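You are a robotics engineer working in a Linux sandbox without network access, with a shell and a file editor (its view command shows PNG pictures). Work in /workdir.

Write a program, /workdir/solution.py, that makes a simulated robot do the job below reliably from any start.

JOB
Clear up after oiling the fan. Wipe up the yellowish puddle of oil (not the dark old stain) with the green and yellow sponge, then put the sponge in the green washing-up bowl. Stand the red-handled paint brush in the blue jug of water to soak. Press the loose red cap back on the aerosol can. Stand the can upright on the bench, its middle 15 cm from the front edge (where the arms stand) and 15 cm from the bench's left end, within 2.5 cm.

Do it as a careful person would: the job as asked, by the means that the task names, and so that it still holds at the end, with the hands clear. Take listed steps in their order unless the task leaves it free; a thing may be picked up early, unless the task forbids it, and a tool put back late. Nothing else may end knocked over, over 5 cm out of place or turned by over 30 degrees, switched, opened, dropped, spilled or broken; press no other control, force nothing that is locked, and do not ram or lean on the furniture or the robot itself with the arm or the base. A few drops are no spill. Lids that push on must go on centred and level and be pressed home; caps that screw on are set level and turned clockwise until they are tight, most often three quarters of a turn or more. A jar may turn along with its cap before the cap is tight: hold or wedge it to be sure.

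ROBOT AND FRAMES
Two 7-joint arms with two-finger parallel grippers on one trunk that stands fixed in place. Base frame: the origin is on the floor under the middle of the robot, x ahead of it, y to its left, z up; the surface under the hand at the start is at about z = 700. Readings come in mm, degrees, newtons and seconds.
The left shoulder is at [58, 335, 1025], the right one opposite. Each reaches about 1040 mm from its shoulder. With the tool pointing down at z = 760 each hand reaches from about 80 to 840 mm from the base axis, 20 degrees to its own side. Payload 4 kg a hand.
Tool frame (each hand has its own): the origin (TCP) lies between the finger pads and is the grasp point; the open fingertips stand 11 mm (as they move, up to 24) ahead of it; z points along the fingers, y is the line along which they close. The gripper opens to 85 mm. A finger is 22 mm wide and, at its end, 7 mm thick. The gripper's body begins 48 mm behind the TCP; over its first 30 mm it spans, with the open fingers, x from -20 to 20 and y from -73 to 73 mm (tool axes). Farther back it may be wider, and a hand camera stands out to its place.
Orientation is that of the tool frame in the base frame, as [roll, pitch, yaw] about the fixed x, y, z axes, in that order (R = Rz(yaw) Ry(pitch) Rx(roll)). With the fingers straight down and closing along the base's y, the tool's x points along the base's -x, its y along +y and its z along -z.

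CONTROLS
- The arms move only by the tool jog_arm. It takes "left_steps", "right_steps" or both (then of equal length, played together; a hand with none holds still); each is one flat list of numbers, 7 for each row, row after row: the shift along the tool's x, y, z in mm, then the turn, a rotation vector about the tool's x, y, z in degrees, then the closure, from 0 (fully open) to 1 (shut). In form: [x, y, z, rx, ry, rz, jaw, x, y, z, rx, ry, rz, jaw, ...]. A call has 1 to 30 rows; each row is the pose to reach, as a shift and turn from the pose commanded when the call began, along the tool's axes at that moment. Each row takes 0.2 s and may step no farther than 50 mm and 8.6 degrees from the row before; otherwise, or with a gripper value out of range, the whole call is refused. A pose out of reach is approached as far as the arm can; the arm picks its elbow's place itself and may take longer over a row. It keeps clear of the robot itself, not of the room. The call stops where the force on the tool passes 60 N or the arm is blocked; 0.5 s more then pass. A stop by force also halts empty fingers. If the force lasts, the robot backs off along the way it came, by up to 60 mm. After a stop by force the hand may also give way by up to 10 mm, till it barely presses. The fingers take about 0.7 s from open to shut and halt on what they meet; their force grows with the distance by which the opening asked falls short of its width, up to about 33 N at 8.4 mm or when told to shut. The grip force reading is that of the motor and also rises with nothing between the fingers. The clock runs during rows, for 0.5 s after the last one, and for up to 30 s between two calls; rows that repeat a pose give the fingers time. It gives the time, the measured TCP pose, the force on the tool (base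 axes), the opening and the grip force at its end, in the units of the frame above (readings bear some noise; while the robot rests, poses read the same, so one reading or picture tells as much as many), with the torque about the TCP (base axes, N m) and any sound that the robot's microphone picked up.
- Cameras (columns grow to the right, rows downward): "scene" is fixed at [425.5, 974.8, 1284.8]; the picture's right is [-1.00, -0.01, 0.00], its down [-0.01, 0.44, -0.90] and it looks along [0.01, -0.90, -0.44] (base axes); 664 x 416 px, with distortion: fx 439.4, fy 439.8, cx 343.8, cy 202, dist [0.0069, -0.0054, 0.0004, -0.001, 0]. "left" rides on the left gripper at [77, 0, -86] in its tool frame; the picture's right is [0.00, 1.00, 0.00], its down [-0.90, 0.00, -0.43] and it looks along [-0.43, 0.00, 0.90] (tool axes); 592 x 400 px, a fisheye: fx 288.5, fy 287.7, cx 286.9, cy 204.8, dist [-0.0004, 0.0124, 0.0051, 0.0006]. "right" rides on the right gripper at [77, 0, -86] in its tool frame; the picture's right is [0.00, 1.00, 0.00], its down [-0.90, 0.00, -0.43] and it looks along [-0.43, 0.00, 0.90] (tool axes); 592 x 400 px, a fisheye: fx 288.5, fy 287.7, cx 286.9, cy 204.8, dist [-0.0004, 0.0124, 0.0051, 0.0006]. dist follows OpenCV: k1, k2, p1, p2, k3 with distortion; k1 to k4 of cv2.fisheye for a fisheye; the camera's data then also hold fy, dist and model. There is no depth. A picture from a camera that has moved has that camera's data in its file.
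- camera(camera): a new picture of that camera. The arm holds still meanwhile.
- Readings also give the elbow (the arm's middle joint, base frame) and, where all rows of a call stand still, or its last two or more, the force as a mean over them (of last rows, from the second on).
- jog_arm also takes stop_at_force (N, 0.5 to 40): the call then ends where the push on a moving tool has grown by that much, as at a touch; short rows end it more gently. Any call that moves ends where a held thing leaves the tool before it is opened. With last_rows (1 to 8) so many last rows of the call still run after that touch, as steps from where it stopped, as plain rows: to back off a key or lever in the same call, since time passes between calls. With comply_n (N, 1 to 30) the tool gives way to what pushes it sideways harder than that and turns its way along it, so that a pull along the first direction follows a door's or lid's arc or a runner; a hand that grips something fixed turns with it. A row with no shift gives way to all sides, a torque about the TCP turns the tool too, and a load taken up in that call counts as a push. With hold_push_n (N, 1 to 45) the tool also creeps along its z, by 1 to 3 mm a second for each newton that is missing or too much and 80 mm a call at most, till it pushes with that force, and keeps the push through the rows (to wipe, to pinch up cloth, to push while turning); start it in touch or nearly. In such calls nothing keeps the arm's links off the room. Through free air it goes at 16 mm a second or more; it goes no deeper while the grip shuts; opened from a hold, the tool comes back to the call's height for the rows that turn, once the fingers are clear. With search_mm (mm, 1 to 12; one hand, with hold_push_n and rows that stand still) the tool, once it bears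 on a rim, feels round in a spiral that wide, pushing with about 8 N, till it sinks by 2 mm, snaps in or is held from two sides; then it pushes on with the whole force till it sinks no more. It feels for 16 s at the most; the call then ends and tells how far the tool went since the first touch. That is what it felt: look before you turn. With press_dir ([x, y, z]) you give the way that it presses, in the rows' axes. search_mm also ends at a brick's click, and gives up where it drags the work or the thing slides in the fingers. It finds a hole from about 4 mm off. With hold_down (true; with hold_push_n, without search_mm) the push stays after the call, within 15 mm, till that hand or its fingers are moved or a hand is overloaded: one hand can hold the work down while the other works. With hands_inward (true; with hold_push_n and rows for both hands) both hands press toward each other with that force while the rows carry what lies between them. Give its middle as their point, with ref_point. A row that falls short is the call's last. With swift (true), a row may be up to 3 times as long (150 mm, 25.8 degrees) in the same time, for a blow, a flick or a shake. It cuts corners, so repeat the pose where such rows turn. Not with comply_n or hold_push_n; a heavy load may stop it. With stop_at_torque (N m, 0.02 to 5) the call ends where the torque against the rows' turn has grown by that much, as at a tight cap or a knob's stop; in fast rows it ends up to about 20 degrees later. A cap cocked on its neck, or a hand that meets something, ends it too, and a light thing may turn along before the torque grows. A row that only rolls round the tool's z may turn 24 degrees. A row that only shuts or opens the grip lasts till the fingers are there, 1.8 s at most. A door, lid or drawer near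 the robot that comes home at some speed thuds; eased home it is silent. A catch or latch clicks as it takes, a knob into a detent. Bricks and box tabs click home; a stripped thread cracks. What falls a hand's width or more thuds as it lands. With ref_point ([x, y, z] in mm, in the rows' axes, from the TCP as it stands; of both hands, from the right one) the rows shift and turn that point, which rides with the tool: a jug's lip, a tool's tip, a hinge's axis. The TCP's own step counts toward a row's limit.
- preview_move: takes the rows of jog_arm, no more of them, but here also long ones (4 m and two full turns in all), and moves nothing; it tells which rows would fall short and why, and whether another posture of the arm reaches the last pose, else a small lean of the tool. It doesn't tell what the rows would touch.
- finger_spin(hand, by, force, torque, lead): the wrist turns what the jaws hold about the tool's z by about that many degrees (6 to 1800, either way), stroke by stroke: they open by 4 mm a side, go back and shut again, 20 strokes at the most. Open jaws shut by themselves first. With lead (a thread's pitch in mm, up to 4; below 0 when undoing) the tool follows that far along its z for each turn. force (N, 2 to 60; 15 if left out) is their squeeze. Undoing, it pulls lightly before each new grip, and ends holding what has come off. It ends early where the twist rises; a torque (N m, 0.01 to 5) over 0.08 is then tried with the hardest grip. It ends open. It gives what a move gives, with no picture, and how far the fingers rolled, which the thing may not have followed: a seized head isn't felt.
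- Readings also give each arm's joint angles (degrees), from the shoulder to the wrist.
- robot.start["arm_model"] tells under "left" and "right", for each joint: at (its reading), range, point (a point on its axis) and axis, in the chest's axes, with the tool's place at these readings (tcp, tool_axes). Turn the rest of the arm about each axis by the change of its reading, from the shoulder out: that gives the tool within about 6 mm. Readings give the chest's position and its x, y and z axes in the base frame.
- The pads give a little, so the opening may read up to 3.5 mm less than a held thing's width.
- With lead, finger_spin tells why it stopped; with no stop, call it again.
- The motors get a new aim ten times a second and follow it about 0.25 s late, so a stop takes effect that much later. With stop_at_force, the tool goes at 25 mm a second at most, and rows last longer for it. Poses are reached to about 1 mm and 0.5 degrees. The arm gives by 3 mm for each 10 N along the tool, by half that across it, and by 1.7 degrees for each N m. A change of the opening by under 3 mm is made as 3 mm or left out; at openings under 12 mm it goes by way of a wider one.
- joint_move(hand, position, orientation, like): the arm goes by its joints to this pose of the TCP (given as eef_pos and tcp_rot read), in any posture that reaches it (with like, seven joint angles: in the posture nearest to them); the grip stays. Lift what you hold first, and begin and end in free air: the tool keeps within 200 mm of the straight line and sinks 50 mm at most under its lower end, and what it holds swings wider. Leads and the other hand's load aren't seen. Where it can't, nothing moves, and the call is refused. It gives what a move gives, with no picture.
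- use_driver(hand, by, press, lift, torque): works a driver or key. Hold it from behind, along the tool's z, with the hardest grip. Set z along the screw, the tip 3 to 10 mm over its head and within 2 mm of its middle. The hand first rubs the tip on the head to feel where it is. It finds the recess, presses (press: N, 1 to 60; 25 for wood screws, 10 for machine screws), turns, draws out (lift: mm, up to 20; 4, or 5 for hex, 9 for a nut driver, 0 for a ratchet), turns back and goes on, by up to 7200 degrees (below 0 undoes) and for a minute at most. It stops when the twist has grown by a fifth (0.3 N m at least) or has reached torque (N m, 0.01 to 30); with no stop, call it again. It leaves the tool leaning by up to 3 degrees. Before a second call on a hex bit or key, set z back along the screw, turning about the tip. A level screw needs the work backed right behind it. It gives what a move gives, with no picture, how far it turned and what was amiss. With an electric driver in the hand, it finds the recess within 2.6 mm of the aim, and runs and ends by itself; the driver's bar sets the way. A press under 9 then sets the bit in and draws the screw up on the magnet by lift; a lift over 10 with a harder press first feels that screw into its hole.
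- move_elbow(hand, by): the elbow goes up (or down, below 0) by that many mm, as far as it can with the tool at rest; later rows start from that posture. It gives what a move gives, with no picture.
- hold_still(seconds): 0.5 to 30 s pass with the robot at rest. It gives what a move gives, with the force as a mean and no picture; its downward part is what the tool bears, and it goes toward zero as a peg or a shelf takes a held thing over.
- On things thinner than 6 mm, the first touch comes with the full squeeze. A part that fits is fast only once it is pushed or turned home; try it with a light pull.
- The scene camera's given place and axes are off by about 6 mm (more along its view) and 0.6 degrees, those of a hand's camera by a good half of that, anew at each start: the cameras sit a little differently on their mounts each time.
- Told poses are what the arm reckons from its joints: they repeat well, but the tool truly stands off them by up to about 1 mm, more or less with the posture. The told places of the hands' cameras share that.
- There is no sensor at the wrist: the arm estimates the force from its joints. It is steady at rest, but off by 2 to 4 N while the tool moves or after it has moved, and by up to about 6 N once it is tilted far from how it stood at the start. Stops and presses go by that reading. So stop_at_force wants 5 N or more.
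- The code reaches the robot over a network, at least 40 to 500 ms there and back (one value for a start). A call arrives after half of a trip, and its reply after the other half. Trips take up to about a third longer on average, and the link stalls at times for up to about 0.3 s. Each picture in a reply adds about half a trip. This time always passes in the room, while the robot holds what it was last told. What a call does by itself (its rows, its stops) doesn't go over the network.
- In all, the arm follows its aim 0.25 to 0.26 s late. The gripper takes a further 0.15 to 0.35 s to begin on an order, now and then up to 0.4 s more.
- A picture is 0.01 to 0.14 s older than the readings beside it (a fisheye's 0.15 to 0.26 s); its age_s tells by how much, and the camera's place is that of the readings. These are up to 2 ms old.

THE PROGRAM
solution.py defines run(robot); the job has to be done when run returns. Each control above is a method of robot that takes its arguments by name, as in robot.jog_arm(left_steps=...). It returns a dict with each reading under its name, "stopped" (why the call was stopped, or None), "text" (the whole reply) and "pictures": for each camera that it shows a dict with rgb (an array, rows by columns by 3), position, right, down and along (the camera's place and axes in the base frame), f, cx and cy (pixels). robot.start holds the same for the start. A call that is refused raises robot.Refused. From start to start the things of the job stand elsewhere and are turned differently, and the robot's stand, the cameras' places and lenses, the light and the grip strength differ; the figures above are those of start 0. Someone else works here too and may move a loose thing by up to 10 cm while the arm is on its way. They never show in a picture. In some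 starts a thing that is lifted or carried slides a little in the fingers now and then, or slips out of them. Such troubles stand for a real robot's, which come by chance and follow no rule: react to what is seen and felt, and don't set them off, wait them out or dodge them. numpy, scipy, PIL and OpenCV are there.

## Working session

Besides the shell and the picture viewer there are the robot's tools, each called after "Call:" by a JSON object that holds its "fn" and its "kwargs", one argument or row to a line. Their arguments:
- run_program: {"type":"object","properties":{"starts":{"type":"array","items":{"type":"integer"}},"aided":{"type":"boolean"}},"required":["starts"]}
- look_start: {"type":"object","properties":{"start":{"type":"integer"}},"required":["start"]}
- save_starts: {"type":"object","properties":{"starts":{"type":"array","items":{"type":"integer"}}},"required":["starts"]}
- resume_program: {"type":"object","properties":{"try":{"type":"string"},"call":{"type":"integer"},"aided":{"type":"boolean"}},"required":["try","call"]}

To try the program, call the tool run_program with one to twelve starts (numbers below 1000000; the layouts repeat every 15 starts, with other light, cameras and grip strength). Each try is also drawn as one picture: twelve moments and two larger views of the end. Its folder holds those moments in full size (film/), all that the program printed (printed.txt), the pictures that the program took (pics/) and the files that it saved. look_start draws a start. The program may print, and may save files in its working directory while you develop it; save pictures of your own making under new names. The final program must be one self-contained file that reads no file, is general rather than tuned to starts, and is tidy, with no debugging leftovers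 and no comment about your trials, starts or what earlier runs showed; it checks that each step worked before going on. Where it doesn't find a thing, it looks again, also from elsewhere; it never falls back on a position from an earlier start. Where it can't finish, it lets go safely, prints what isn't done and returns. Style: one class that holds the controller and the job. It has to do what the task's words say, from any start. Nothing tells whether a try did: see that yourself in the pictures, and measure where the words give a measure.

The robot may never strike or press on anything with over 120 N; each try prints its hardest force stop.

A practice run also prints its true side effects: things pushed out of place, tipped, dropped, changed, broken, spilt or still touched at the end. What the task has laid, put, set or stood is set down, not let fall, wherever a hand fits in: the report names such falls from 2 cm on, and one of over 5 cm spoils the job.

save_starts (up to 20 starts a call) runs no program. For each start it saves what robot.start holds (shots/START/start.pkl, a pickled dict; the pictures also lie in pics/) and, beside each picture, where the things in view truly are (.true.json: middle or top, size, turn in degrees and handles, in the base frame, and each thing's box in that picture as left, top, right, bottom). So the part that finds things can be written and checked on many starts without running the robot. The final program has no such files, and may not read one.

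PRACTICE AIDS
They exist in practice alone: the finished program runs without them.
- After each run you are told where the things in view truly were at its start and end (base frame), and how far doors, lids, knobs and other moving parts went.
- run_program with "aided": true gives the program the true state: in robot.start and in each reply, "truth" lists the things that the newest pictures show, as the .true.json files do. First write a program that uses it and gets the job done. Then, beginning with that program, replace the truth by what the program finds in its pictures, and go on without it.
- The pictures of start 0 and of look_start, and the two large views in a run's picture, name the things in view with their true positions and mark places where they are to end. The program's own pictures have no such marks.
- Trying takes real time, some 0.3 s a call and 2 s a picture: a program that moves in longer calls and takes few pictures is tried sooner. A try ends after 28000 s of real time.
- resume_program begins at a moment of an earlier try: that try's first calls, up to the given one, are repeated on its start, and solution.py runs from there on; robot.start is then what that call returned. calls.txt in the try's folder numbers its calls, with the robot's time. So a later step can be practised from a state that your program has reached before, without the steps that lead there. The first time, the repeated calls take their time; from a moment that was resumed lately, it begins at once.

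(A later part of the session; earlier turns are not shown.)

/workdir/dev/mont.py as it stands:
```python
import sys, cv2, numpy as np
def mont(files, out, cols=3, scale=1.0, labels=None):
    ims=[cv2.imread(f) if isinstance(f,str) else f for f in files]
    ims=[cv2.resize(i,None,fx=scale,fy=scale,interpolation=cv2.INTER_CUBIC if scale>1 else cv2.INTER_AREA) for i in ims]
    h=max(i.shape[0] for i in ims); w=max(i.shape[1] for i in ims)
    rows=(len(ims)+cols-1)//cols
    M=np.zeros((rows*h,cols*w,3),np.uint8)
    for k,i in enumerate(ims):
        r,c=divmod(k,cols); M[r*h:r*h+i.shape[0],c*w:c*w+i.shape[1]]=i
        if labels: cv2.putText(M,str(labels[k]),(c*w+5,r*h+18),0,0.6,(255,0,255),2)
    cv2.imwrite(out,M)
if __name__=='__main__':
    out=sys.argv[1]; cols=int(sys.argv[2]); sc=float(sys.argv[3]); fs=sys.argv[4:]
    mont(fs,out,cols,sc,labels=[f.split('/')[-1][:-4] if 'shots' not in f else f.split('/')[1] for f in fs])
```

```bash
cd /workdir; ls runs/002_start0 runs/002_start0/pics runs/002_start0/film; head -c 3800 runs/002_start0/printed.txt | cut -c1-900; cat runs/002_start0/calls.txt | head -5 | cut -c1-200; python3 dev/mont.py dev/m1.png 3 1 runs/002_start0/pics/*_{right,left}.png
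```

```text
runs/002_start0:
calls.txt
film
film.png
pics
printed.txt
solution.py

runs/002_start0/film:
00_0s.png
01_7s.png
02_20s.png
03_38s.png
04_48s.png
05_53s.png
06_60s.png
07_69s.png
08_76s.png
09_90s.png
10_96s.png
11_97s.png

runs/002_start0/pics:
000_left.json
000_left.png
000_right.json
000_right.png
000_scene.json
000_scene.png
007_right.json
007_right.png
010_right.json
010_right.png
014_right.json
014_right.png
017_right.json
017_right.png
020_right.json
020_right.png
025_right.json
025_right.png
027_right.json
027_right.png
030_right.json
030_right.png
032_right.json
032_right.png
037_left.json
037_left.png
040_left.json
040_left.png
043_left.json
043_left.png
['Refused', 'start']
[{'name': 'sponge', 'centre': [726.0, -188.0, 716.0], 'corners': [[779.0, -196.0, 717.0], [754.0, -142.0, 703.0], [673.0, -180.0, 703.0], [698.0, -234.0, 703.0]], 'top_z': 732.0}, {'name': 'washing up bowl', 'centre': [666.0, 276.0, 775.0], 'size': [360.0, 320.0, 150.0], 'yaw': -5.0, 'tilt': 0, 'foot_top_z': [700.0, 850.0]}, {'name': 'paint brush', 'centre': [561.0, -172.0, 708.0], 'size': [220.0, 51.0, 17.0], 'yaw': 76.0, 'tilt': 0, 'foot_top_z': [700.0, 717.0], 'handles': [[545.0, -234.0, 708.0]]}, {'name': 'measuring jug', 'centre': [313.0, -190.0, 772.0], 'size': [173.0, 120.0, 145.0], 'yaw': 163.0, 'tilt': 0, 'foot_top_z': [700.0, 845.0], 'handles': [[236.0, -167.0, 780.0]]}, {'name': 'penetrating oil can', 'centre': [441.0, -35.0, 781.0], 'size': [66.0, 66.0, 162.0], 'yaw': -79.0, 'tilt': 0, 'foot_top_z': [700.0, 861.0]}, {'name': 'clear left end of the bench', 'top': [475.0, 180.0
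== jog {'stopped': None, 'clock': 0.9, 'left_eef_pos': [407.7, 212.8, 1160.5], 'left_tcp_rot': [-180.0, 0.0, 180.0], 'left_ft_force': [0.0, -0.1, 0.0], 'left_torque': [0.01, -0.01, 0.0], 'left_opening': 85.1, 'left_grasp_force': 0.0, 'left_joint angles': [-16.3, 11.0, -44.0, 76.5, 7.6, 95.6, 153.6], 'left_elbow': [130.9, 357.9, 1439.1], 'right_eef_pos': [407.5, -213.0, 1128.8], 'right_tcp_rot': [180.0, 0.0, -180.0], 'right_ft_force': [0.8, 0.1, 0.5], 'right_torque': [0.01, -0.05, 0.08], 'right_opening': 85.1, 'right_grasp_force': 0.0, 'right_joint angles': [-31.6, 16.9, -68.0, 82.1, 15.6, 91.4, 144.8], 'right_elbow': [153.9, -399.0, 1429.1], "right joints allow a turn about the tool's z of": [330.0, -70.0], 'chest position': [-0.0, 0.0, 1024.7], 'chest axes': [[1.0, 0.0, 0.0], [0.0, 1.0, 0.0], [0.0, 0.0, 1.0]]} []
clock: 0.9
left_eef_pos: [407.7, 212.8, 1160.5]
left_tcp_rot: [-180.0, 0.0, 180.0]
left_ft_force: [0.0, -0.1, 0.0]
left_torque: [0.01, -0.01, 0.0]
left_opening: 85.1
left_grasp_force: 0.0
left_joint angles: [-16.3, 11.0, -44.0, 76.5, 7.6, 95.6, 153.6]
left_elbow: [130.9, 357.9, 1439.1]
right_eef_pos: [407.5, -213.0, 1128.8]
right_tcp_rot: [180.0, 0.0, -180.0]
right_ft_force: [0.8, 0.1, 0.5]
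right_torque: [0.01, -0.05, 0.08]
right_opening: 85.1
right_grasp_force: 0.0
right_joint angles: [-31.6, 16.9, -68.0, 82.1, 15.6, 91.4, 144.8]
right_elbow: [153.9, -399.0, 1429.1]
right joints allow a turn about the tool's z of: [330.0, -70.0]
chest position: [-0.0, 0.0, 1024.7]
chest axes: [[1.0, 0.0, 0.0], [0.0, 1.0, 0.0], [0.0, 0.0, 1.0]] 1.004371166229248
== preview {'stopped': None, 'right hand would fall short': 'row 1 (row 1: joint 4 at its end (1 is at the shoulder); short by 406.0 mm and 0.0 degrees; no clear posture reaches the last pose from here)'} []
right hand would fall short: row 1 (row 1: joint 4 at its end (1 is at the shoulder); short by 406.0 mm and 0.0 degrees; no clear posture reaches the last pose from here)
== preview {'stopped': None, 'every row is in reach': ''} []
every row is in reach
jm left [450, 150, 1000] 3.6 [450.2, 149.5, 1000.1] [-180.0, 0.1, -179.8] [-8.1, 26.3, -48.8, 91.1, 20.6, 71.9, 135.6] [238.9, 363.0, 1403.9] None
jm right [450, -150, 1000] 7.1 [450.2, -150.3, 999.7] [180.0, -75.0, 89.8] [-55.9, 59.2, -64.1, 112.5, -34.0, 46.3, 121.3] [253.9, -632.1, 1245.0] None
== cam {'stopped': None, 'taken': ''} ['right']
jm left [450, 150, 1000] 20.1 [449.5, 150.4, 999.7] [-179.9, 0.0, 89.8] [59.2, 23.4, 49.8, 93.5, -18.6, 71.9, -95.6] [153.9, 187.0, 1409.1] None
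jm left [300, 400, 1100] 25.1 [299.8, 399.8, 1099.5] [-179.8, -0.1, -180.0] [87.9, 21.1, 132.9, 105.6, -15.4, 89.3, -132.8] [82.0, 175.0, 1416.0] None
jm right [518, -35, 900] 29.2 [517.6, -35.0, 900.2] [-179.9, -0.2, 179.7] [12.2, 45.2, -39.4, 76.7, 29.0, 68.3, 125.9] [351.0, -274.1, 1323.9] 
1 0.9 s jog_arm
2 1.2 s preview_move
3 1.5 s preview_move
4 3.6 s joint_move
5 7.1 s joint_move
```

View /workdir/runs/002_start0/film.png

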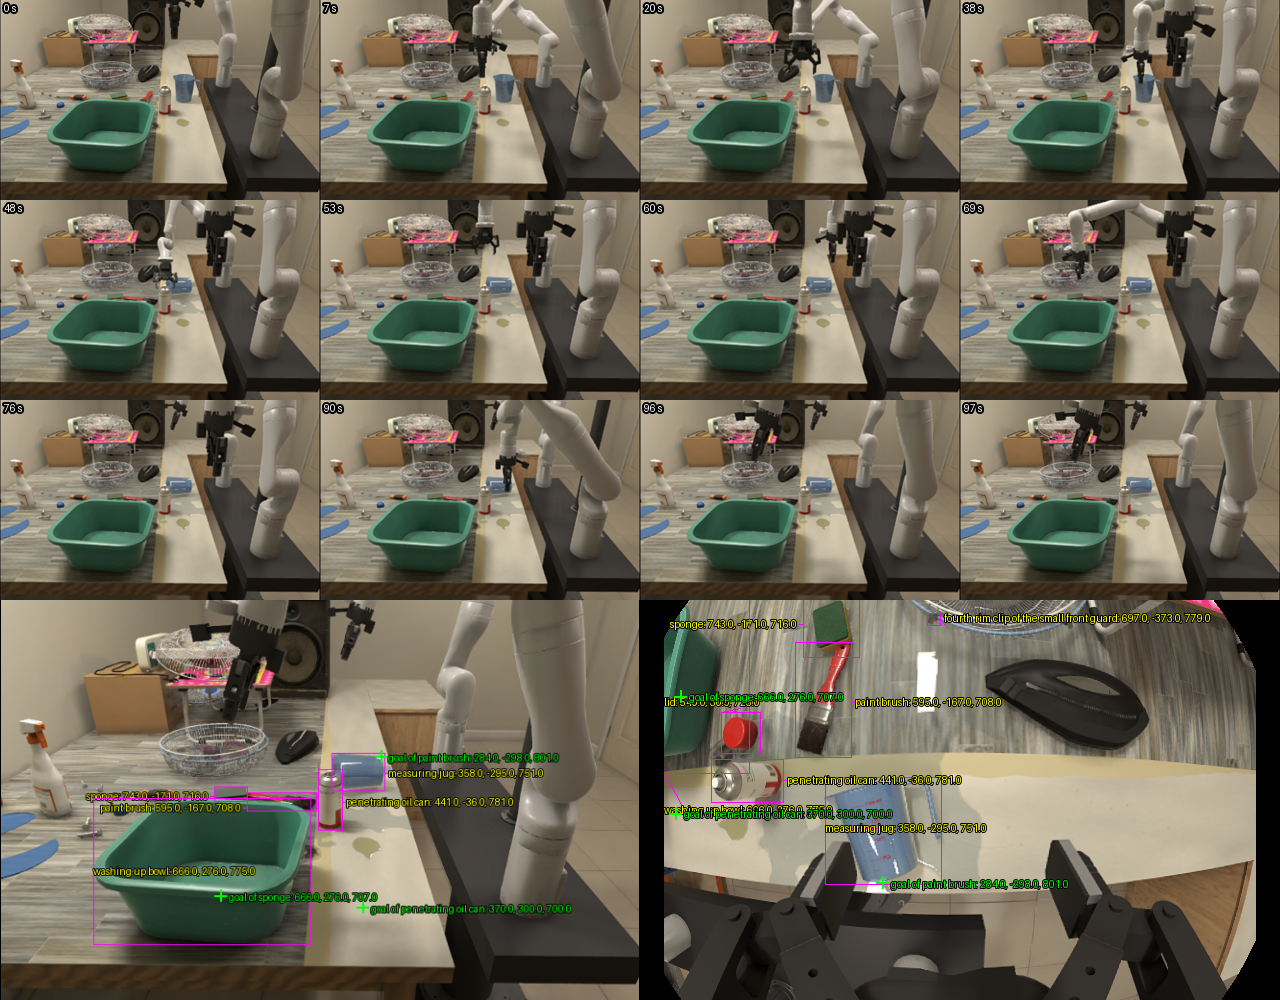

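View /workdir/dev/m1.png

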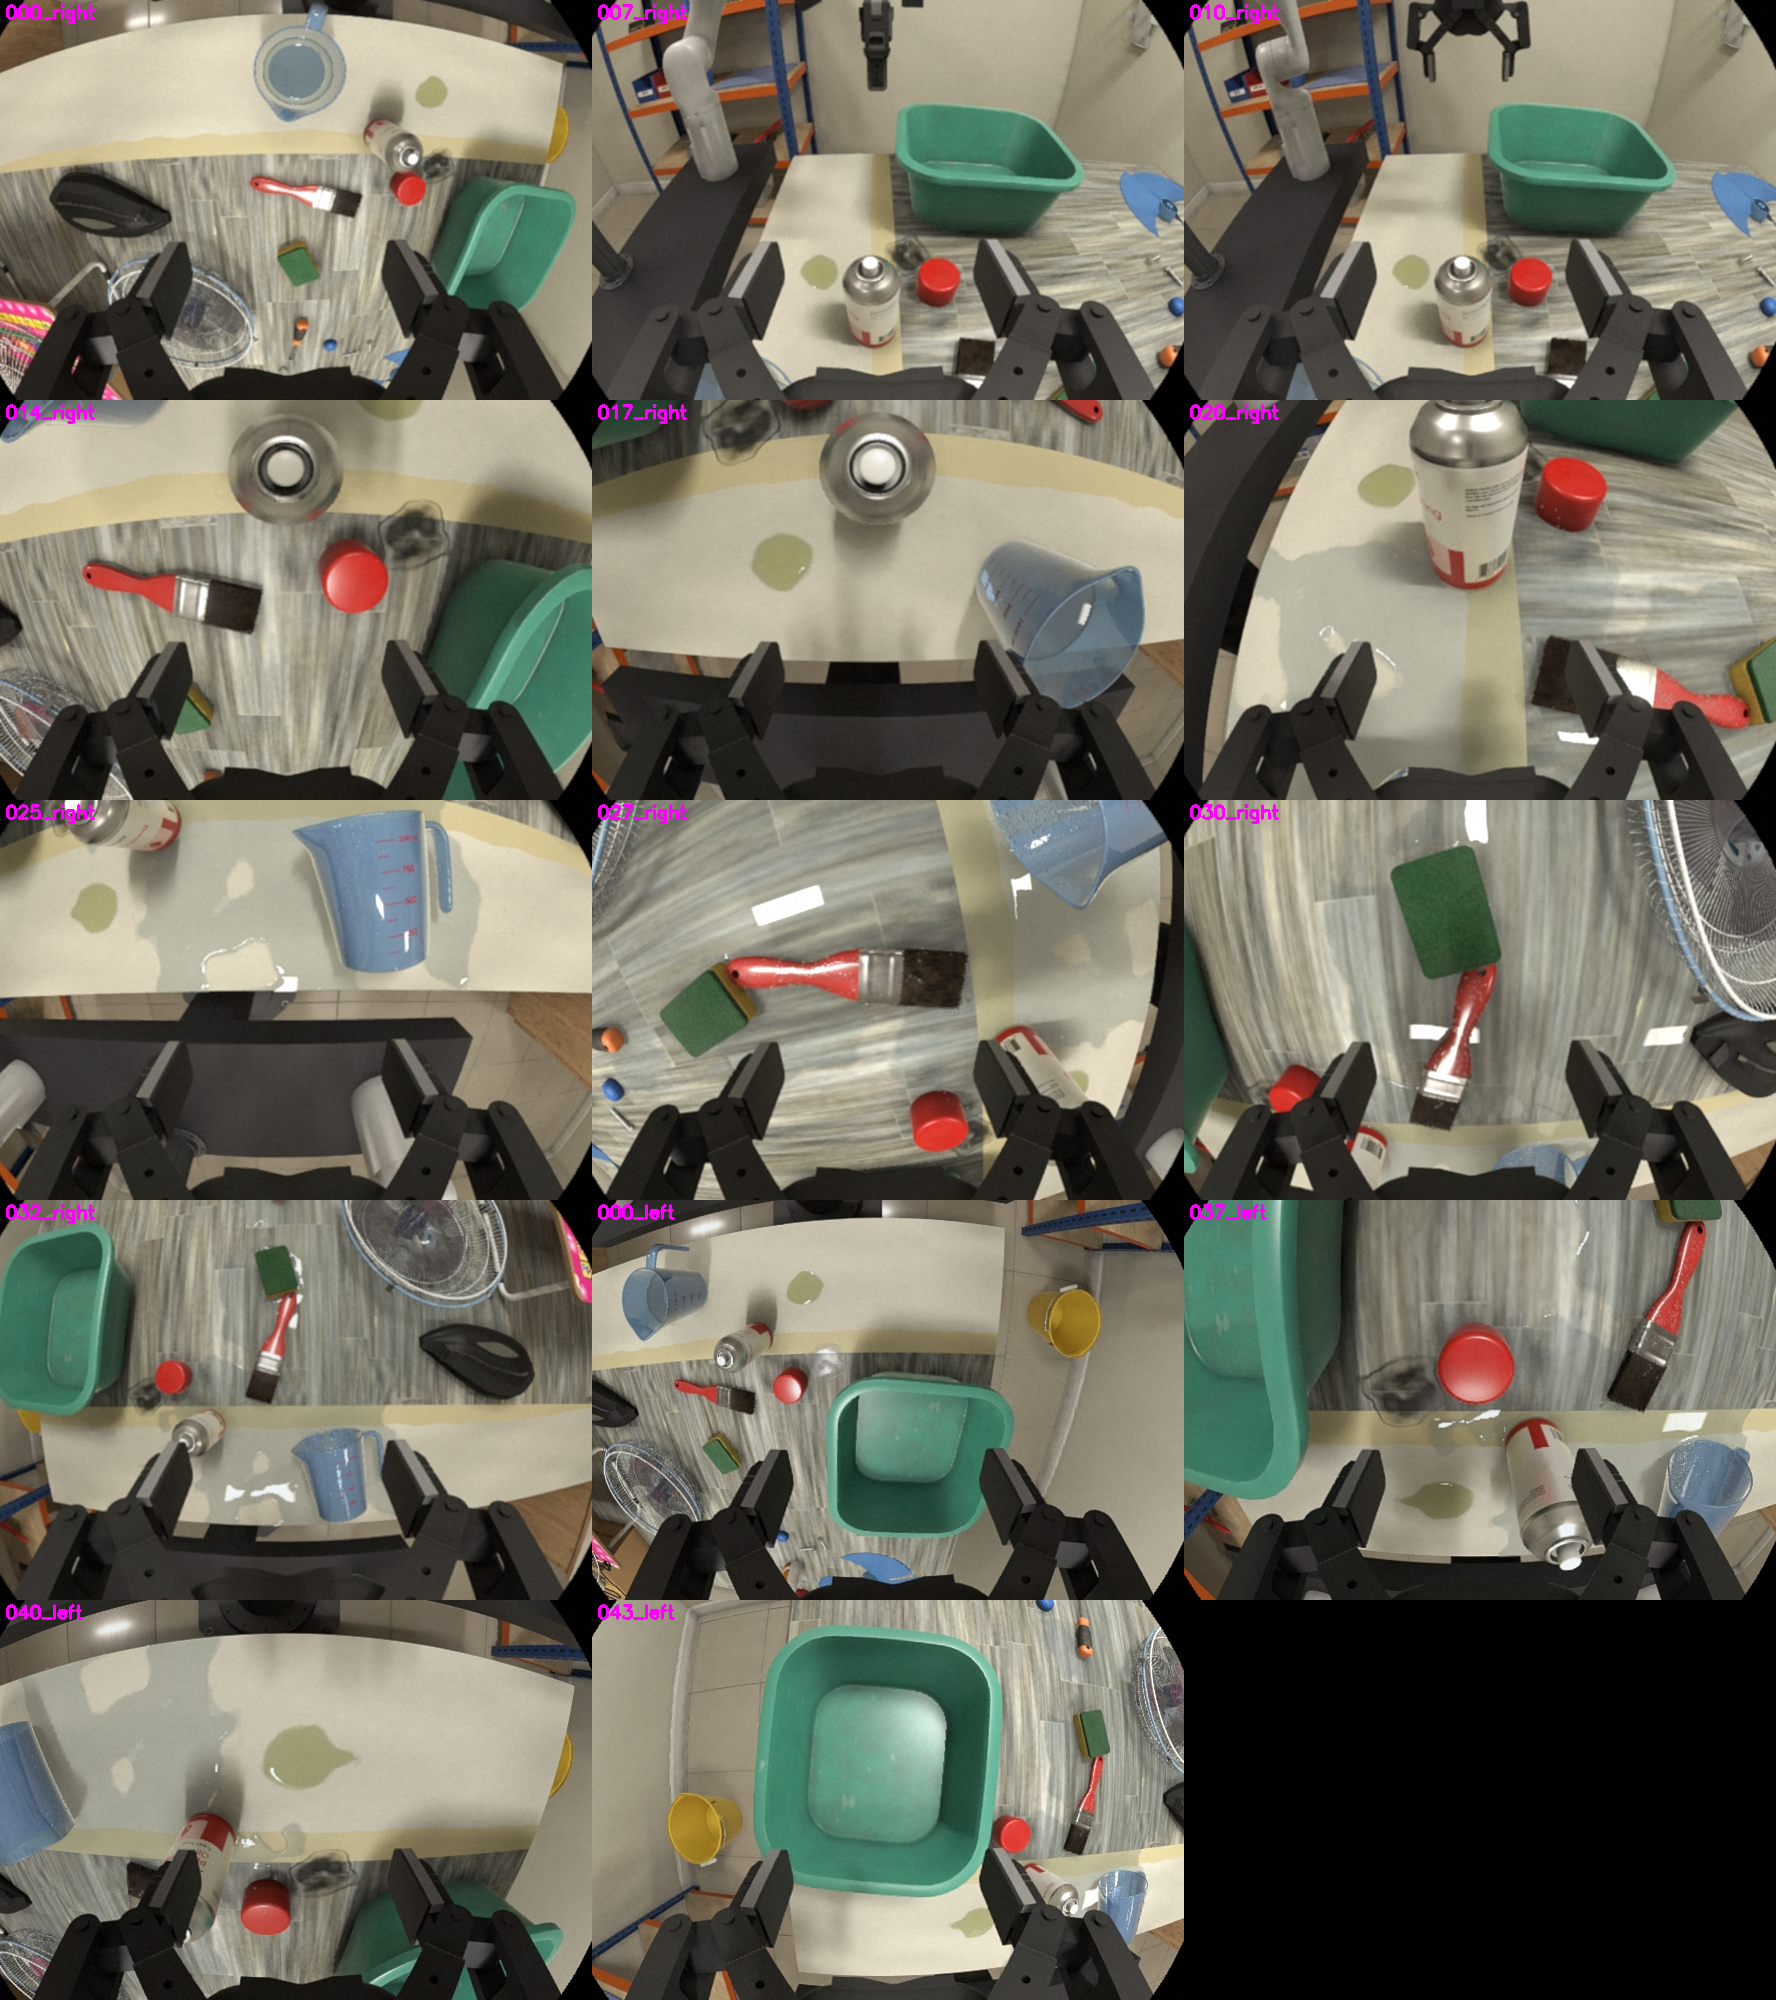

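```bash
cd /workdir
cat > dev/geo.py <<'E'
import json, cv2, numpy as np
def load(f):
    d=json.load(open(f[:-4]+'.json'))
    d={k:(np.array(v) if isinstance(v,list) else v) for k,v in d.items()}
    d['rgb']=cv2.imread(f)[...,::-1].copy(); return d
def proj(c,P):
    q=(np.asarray(P,float)-c['position'])@np.array([c['right'],c['down'],c['along']]).T
    r=np.hypot(q[...,0],q[...,1])+1e-9; k=c['dist']
    if c['model']=='fisheye':
        t=np.arctan2(r,q[...,2]); s=t*(1+k[0]*t**2+k[1]*t**4+k[2]*t**6+k[3]*t**8)/r
    else:
        t=r/q[...,2]; s=(1+k[0]*t**2+k[1]*t**4)/q[...,2]
    return np.stack([c['cx']+c['f']*s*q[...,0],c['cy']+c['fy']*s*q[...,1]],-1)
def plane(c,o,u,v,ur,vr,res):
    a,b=np.meshgrid(np.arange(ur[0],ur[1],res),np.arange(vr[1],vr[0],-res))
    P=np.array(o)+a[...,None]*np.array(u)+b[...,None]*np.array(v)
    m=proj(c,P).astype(np.float32)
    im=cv2.remap(c['rgb'],m[...,0],m[...,1],cv2.INTER_CUBIC)[...,::-1].copy()
    for x in range(int(np.ceil(ur[0]/10))*10,int(ur[1]),10):
        px=int((x-ur[0])/res); cv2.line(im,(px,0),(px,12 if x%50 else im.shape[0]),(255,0,255),1)
        if x%50==0: cv2.putText(im,str(x),(px+2,24),0,0.4,(255,0,255),1)
    for y in range(int(np.ceil(vr[0]/10))*10,int(vr[1]),10):
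        py=int((vr[1]-y)/res); cv2.line(im,(0,py),(12 if y%50 else im.shape[1],py),(255,0,255),1)
        if y%50==0: cv2.putText(im,str(y),(14,py-2),0,0.4,(255,0,255),1)
    return im
E
cat > dev/t1.py <<'E'
import sys; sys.path.insert(0,'dev')
from geo import *; from mont import mont
P='runs/002_start0/pics/'
c=load(P+'020_right.png'); print(c['position'])
a=plane(c,[441,-35,700],[1,0,0],[0,0,1],(-60,60),(-20,190),0.35)
c=load(P+'007_right.png'); print(c['position'])
b=plane(c,[441,-35,700],[1,0,0],[0,0,1],(-60,60),(-20,190),0.35)
c=load(P+'014_right.png'); print(c['position'])
d=plane(c,[441,-35,828],[0,1,0],[-1,0,0],(-45,45),(-45,45),0.2)
y=np.radians(76); u=[np.cos(y),np.sin(y),0]; v=[-u[1],u[0],0]
e=plane(c,[561,-172,711],u,v,(-125,125),(-45,45),0.3)
c=load(P+'025_right.png')
y=np.radians(-76+180); 
f=plane(c,[358,-295,751],[0,-1,0],[1,0,0],(-110,110),(-120,100),0.5)
c=load(P+'043_left.png'); y=np.radians(-5); u=[np.cos(y),np.sin(y),0]; v=[-u[1],u[0],0]
g=plane(c,[666,276,850],u,v,(-200,200),(-180,180),0.8)
h=plane(c,[666,276,707],u,v,(-200,200),(-180,180),0.8)
M=np.zeros((1060,1750,3),np.uint8)
def put(i,x,y): M[y:y+i.shape[0],x:x+i.shape[1]]=i
put(a,0,0);put(b,350,0);put(d,700,0);put(f,1160,0);put(e[:,:740],1005,460);put(g,0,605);put(h,502,605)
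put(e[:,-740:],1005,760)
cv2.imwrite('dev/m1.png',M)
E
python3 dev/t1.py
```

```text
[ 440.6 -172.   914. ]
[ 449.6 -214.3 1096.6]
[441.1 -36.1 987.1]
```

View /workdir/dev/m1.png

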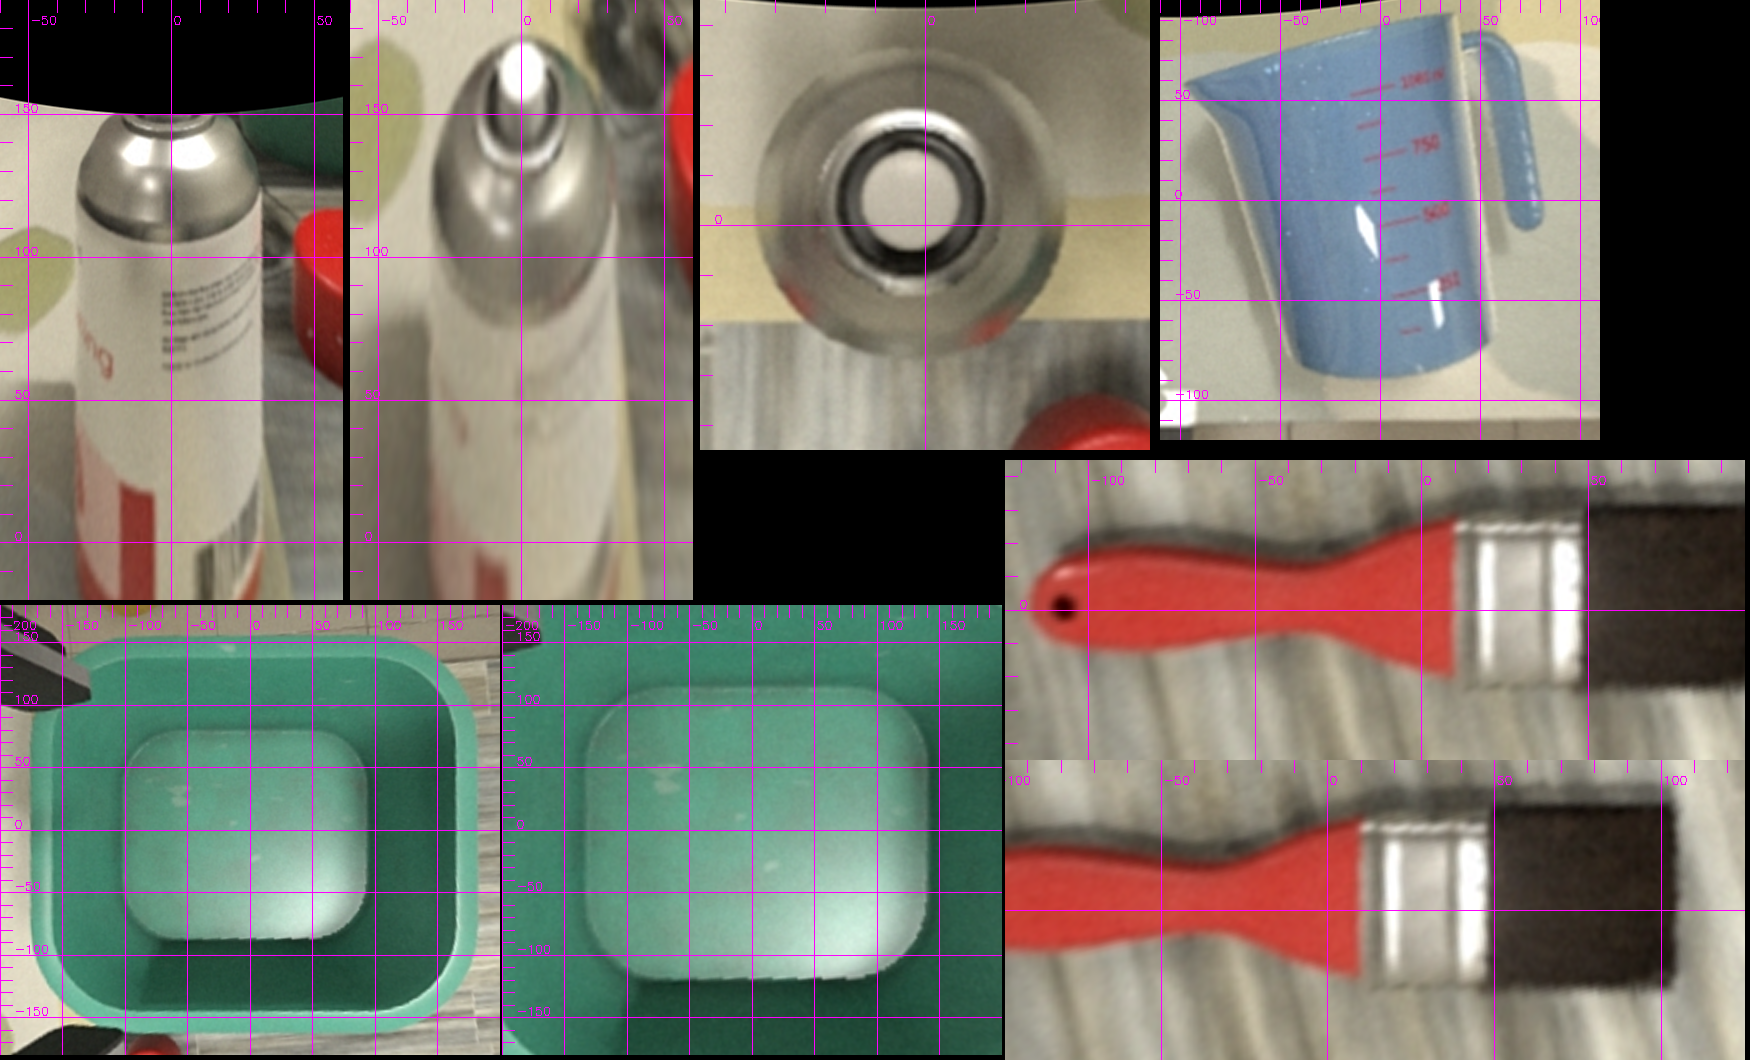

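```bash
cd /workdir
cat > dev/t2.py <<'E'
import sys; sys.path.insert(0,'dev')
from geo import *; from mont import mont
import pickle
rows={}
for s in range(15):
  for cam in ('left','right'):
    c=load(f'shots/{s}/pics/000_{cam}.png'); T={t['name']:t for k in ('left','right','scene') for t in json.load(open(f'shots/{s}/pics/000_{k}.true.json'))['things']}
    top=np.array(T['clear left end of the bench']['top'])
    im=cv2.GaussianBlur(c['rgb'],(0,0),1).astype(np.float32)
    def at(P):
        u=proj(c,P).round().astype(int)
        if not(0<=u[0]<592 and 0<=u[1]<400): return None
        return im[u[1],u[0]]
    w=at(top+[-130,0,0]) if cam=='left' else at(top+[-200,-130,0])
    def add(n,P):
        v=at(P)
        if v is None or w is None: return
        v=(v/w).astype(np.float32); h=cv2.cvtColor(v[None,None],cv2.COLOR_RGB2HSV)[0,0]
        rows.setdefault(n,[]).append(h)
    rows.setdefault('white',[]).append(w)
    add('puddle',top+[-130,-120,0]); add('tape',top+[-15,100,0]); add('cap',top+[65,-150,46])
    add('sponge',np.array(T['sponge']['centre'])+[0,0,16]); add('bowl',np.array(T['washing up bowl']['centre'])+[0,0,0])
    add('jug',np.array(T['measuring jug']['centre'])+[0,0,0]); add('jug2',np.array(T['measuring jug']['centre'])+[0,0,50])
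    b=T['paint brush']; y=np.radians(b['yaw']); u=np.array([np.cos(y),np.sin(y),0])
    add('handle',b['centre']-70*u+[0,0,5]); add('bristle',b['centre']+82*u+[0,0,5]); add('wood',top+[200,-230,0]); add('wood2',top+[60,-500,0])
    add('nozzle',np.array(T['penetrating oil can']['centre'])+[0,0,78])
np.set_printoptions(precision=2,suppress=True,linewidth=200)
for n,v in rows.items():
    v=np.array(v); print(n,len(v),*[np.percentile(v[:,k],[0,10,30,50,70,90,100]) for k in range(3)])
E
python3 dev/t2.py
```

```text
white 30 [143.  176.8 198.4 205.5 208.3 222.4 242. ] [133.  167.9 189.4 197.  205.3 212.2 224. ] [114.  152.6 169.7 175.  183.5 191.4 197. ]
puddle 30 [60.61 61.37 62.4  62.97 63.69 65.06 75.07] [0.17 0.2  0.2  0.21 0.21 0.23 0.23] [0.74 0.77 0.79 0.82 0.82 0.84 1.17]
tape 30 [ 43.38  46.12  47.32  48.46  49.73  52.18 223.39] [0.04 0.15 0.16 0.17 0.17 0.21 0.24] [0.49 0.66 0.93 0.98 1.03 1.05 1.38]
cap 30 [  0.1    0.84   1.25   1.65 348.47 356.87 359.35] [0.11 0.18 0.41 0.67 0.73 0.75 0.76] [0.89 0.93 0.99 1.05 1.14 1.21 1.45]
sponge 30 [ 93.38 126.57 139.43 140.31 141.48 142.65 168.59] [0.08 0.11 0.35 0.37 0.39 0.42 0.46] [0.15 0.19 0.53 0.56 0.57 0.63 0.89]
bowl 30 [  1.92  35.98 169.13 169.95 170.4  171.24 256.97] [0.02 0.05 0.38 0.41 0.42 0.44 0.46] [0.11 0.18 0.64 0.69 0.72 0.76 1.07]
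jug 27 [209.81 210.22 212.95 215.82 216.75 217.69 219.05] [0.25 0.26 0.27 0.28 0.29 0.31 0.37] [0.56 0.61 0.64 0.71 0.74 0.81 1.21]
jug2 25 [202.1  210.29 212.01 213.15 215.39 216.22 216.55] [0.15 0.2  0.26 0.28 0.3  0.33 0.43] [0.59 0.62 0.65 0.72 0.74 0.79 1.21]
handle 30 [  0.11   0.31   1.5  342.18 358.43 359.27 359.91] [0.06 0.19 0.48 0.54 0.59 0.67 0.69] [0.17 0.91 0.96 0.98 1.03 1.12 1.49]
bristle 30 [  2.09   6.73  13.89  20.15  23.85  81.98 347.24] [0.02 0.09 0.16 0.18 0.19 0.27 0.3 ] [0.15 0.19 0.23 0.24 0.25 0.29 0.49]
wood 30 [118.87 205.42 212.24 216.79 218.8  222.44 255.19] [0.02 0.05 0.05 0.06 0.07 0.08 0.12] [0.16 0.76 0.93 0.98 1.   1.04 1.54]
wood2 30 [ 76.59 133.18 185.88 199.06 208.72 215.09 236.43] [0.   0.01 0.01 0.02 0.03 0.19 0.29] [0.55 0.63 0.69 0.7  0.74 0.81 1.11]
nozzle 30 [213.46 219.47 222.09 224.94 226.56 229.83 240.  ] [0.03 0.08 0.09 0.1  0.11 0.14 0.19] [0.85 0.92 1.24 1.3  1.35 1.4  1.82]
```

```bash
cd /workdir; cat > dev/t3.py <<'E'
import sys,glob; sys.path.insert(0,'dev')
from geo import *; from mont import mont
for f in sorted(glob.glob('runs/002_start0/pics/*_*t.png')):
    c=load(f); im=cv2.GaussianBlur(c['rgb'],(0,0),2)
    o=[]
    for P in ([400,130,700],[300,200,700],[380,-110,700],[650,-20,700]):
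        u=proj(c,P).round().astype(int)
        o.append(im[u[1],u[0]].tolist() if (0<=u[0]<592 and 0<=u[1]<400) else None)
    print(f[-13:],o,c['rgb'].mean().round())
# finger model overlay
def hulls(w):
    tip=11+57*(np.sqrt(1-((w/2)/57-0.087)**2)-0.752)
    h=w/2; out=[]
    for s in(1,-1):
        secs=[(tip,11,h,h+8),(tip-38,11,h,h+12),(tip-50,19,h-3,h+32),(-80,20,0,73)]
        for a,b in zip(secs,secs[1:]):
            out.append([[sx*q[1],s*y,q[0]] for q in(a,b) for sx in(1,-1) for y in q[2:]])
    out.append([[x,y,z] for x in(-38,38) for y in(-30,30) for z in(-66,-90)])
    return np.array(out,float)
ims=[]
for f in ['runs/002_start0/pics/014_right.png','shots/4/pics/000_right.png','shots/7/pics/000_left.png','shots/8/pics/000_right.png']:
    c=load(f); c.update(position=np.array([77,0,-86.]),right=np.array([0,1,0.]),down=np.array([-.9022,0,-.4312]),along=np.array([-.4312,0,.9022]))
    im=cv2.convertScaleAbs(c['rgb'][...,::-1],alpha=1.6)
    for H in hulls(85):
        cv2.polylines(im,[cv2.convexHull(proj(c,H).astype(np.int32))],True,(0,255,255))
    ims.append(im[200:])
mont(ims,'dev/m1.png',2,1.4)
E
python3 dev/t3.py
```

```text
/000_left.png [[198, 192, 172], [201, 196, 176], [190, 184, 165], [160, 156, 138]] 111.0
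000_right.png [[214, 205, 181], [218, 209, 184], [211, 203, 180], [171, 163, 140]] 126.0
007_right.png [[214, 205, 181], [203, 195, 170], [69, 66, 62], [41, 39, 34]] 112.0
010_right.png [[212, 203, 180], [205, 197, 173], [68, 66, 62], [40, 38, 33]] 109.0
014_right.png [[199, 191, 169], None, [202, 195, 172], [164, 157, 132]] 117.0
017_right.png [[189, 181, 160], [194, 186, 164], [191, 184, 162], None] 109.0
020_right.png [[124, 117, 102], [215, 206, 182], [183, 182, 163], [173, 167, 145]] 117.0
025_right.png [[205, 197, 174], [211, 203, 178], [183, 182, 163], None] 117.0
027_right.png [[34, 31, 27], [11, 10, 7], [168, 167, 148], [168, 161, 136]] 119.0
030_right.png [[67, 64, 61], [6, 6, 4], [111, 110, 98], [172, 164, 138]] 115.0
032_right.png [[181, 175, 154], [185, 178, 156], [161, 161, 144], [153, 147, 126]] 102.0
/037_left.png [[147, 141, 124], [28, 26, 23], [36, 34, 29], [149, 144, 126]] 104.0
/040_left.png [[196, 190, 171], [201, 195, 176], [164, 165, 150], [154, 150, 132]] 117.0
/043_left.png [[225, 219, 197], [232, 225, 202], [137, 132, 114], [175, 169, 147]] 123.0
```

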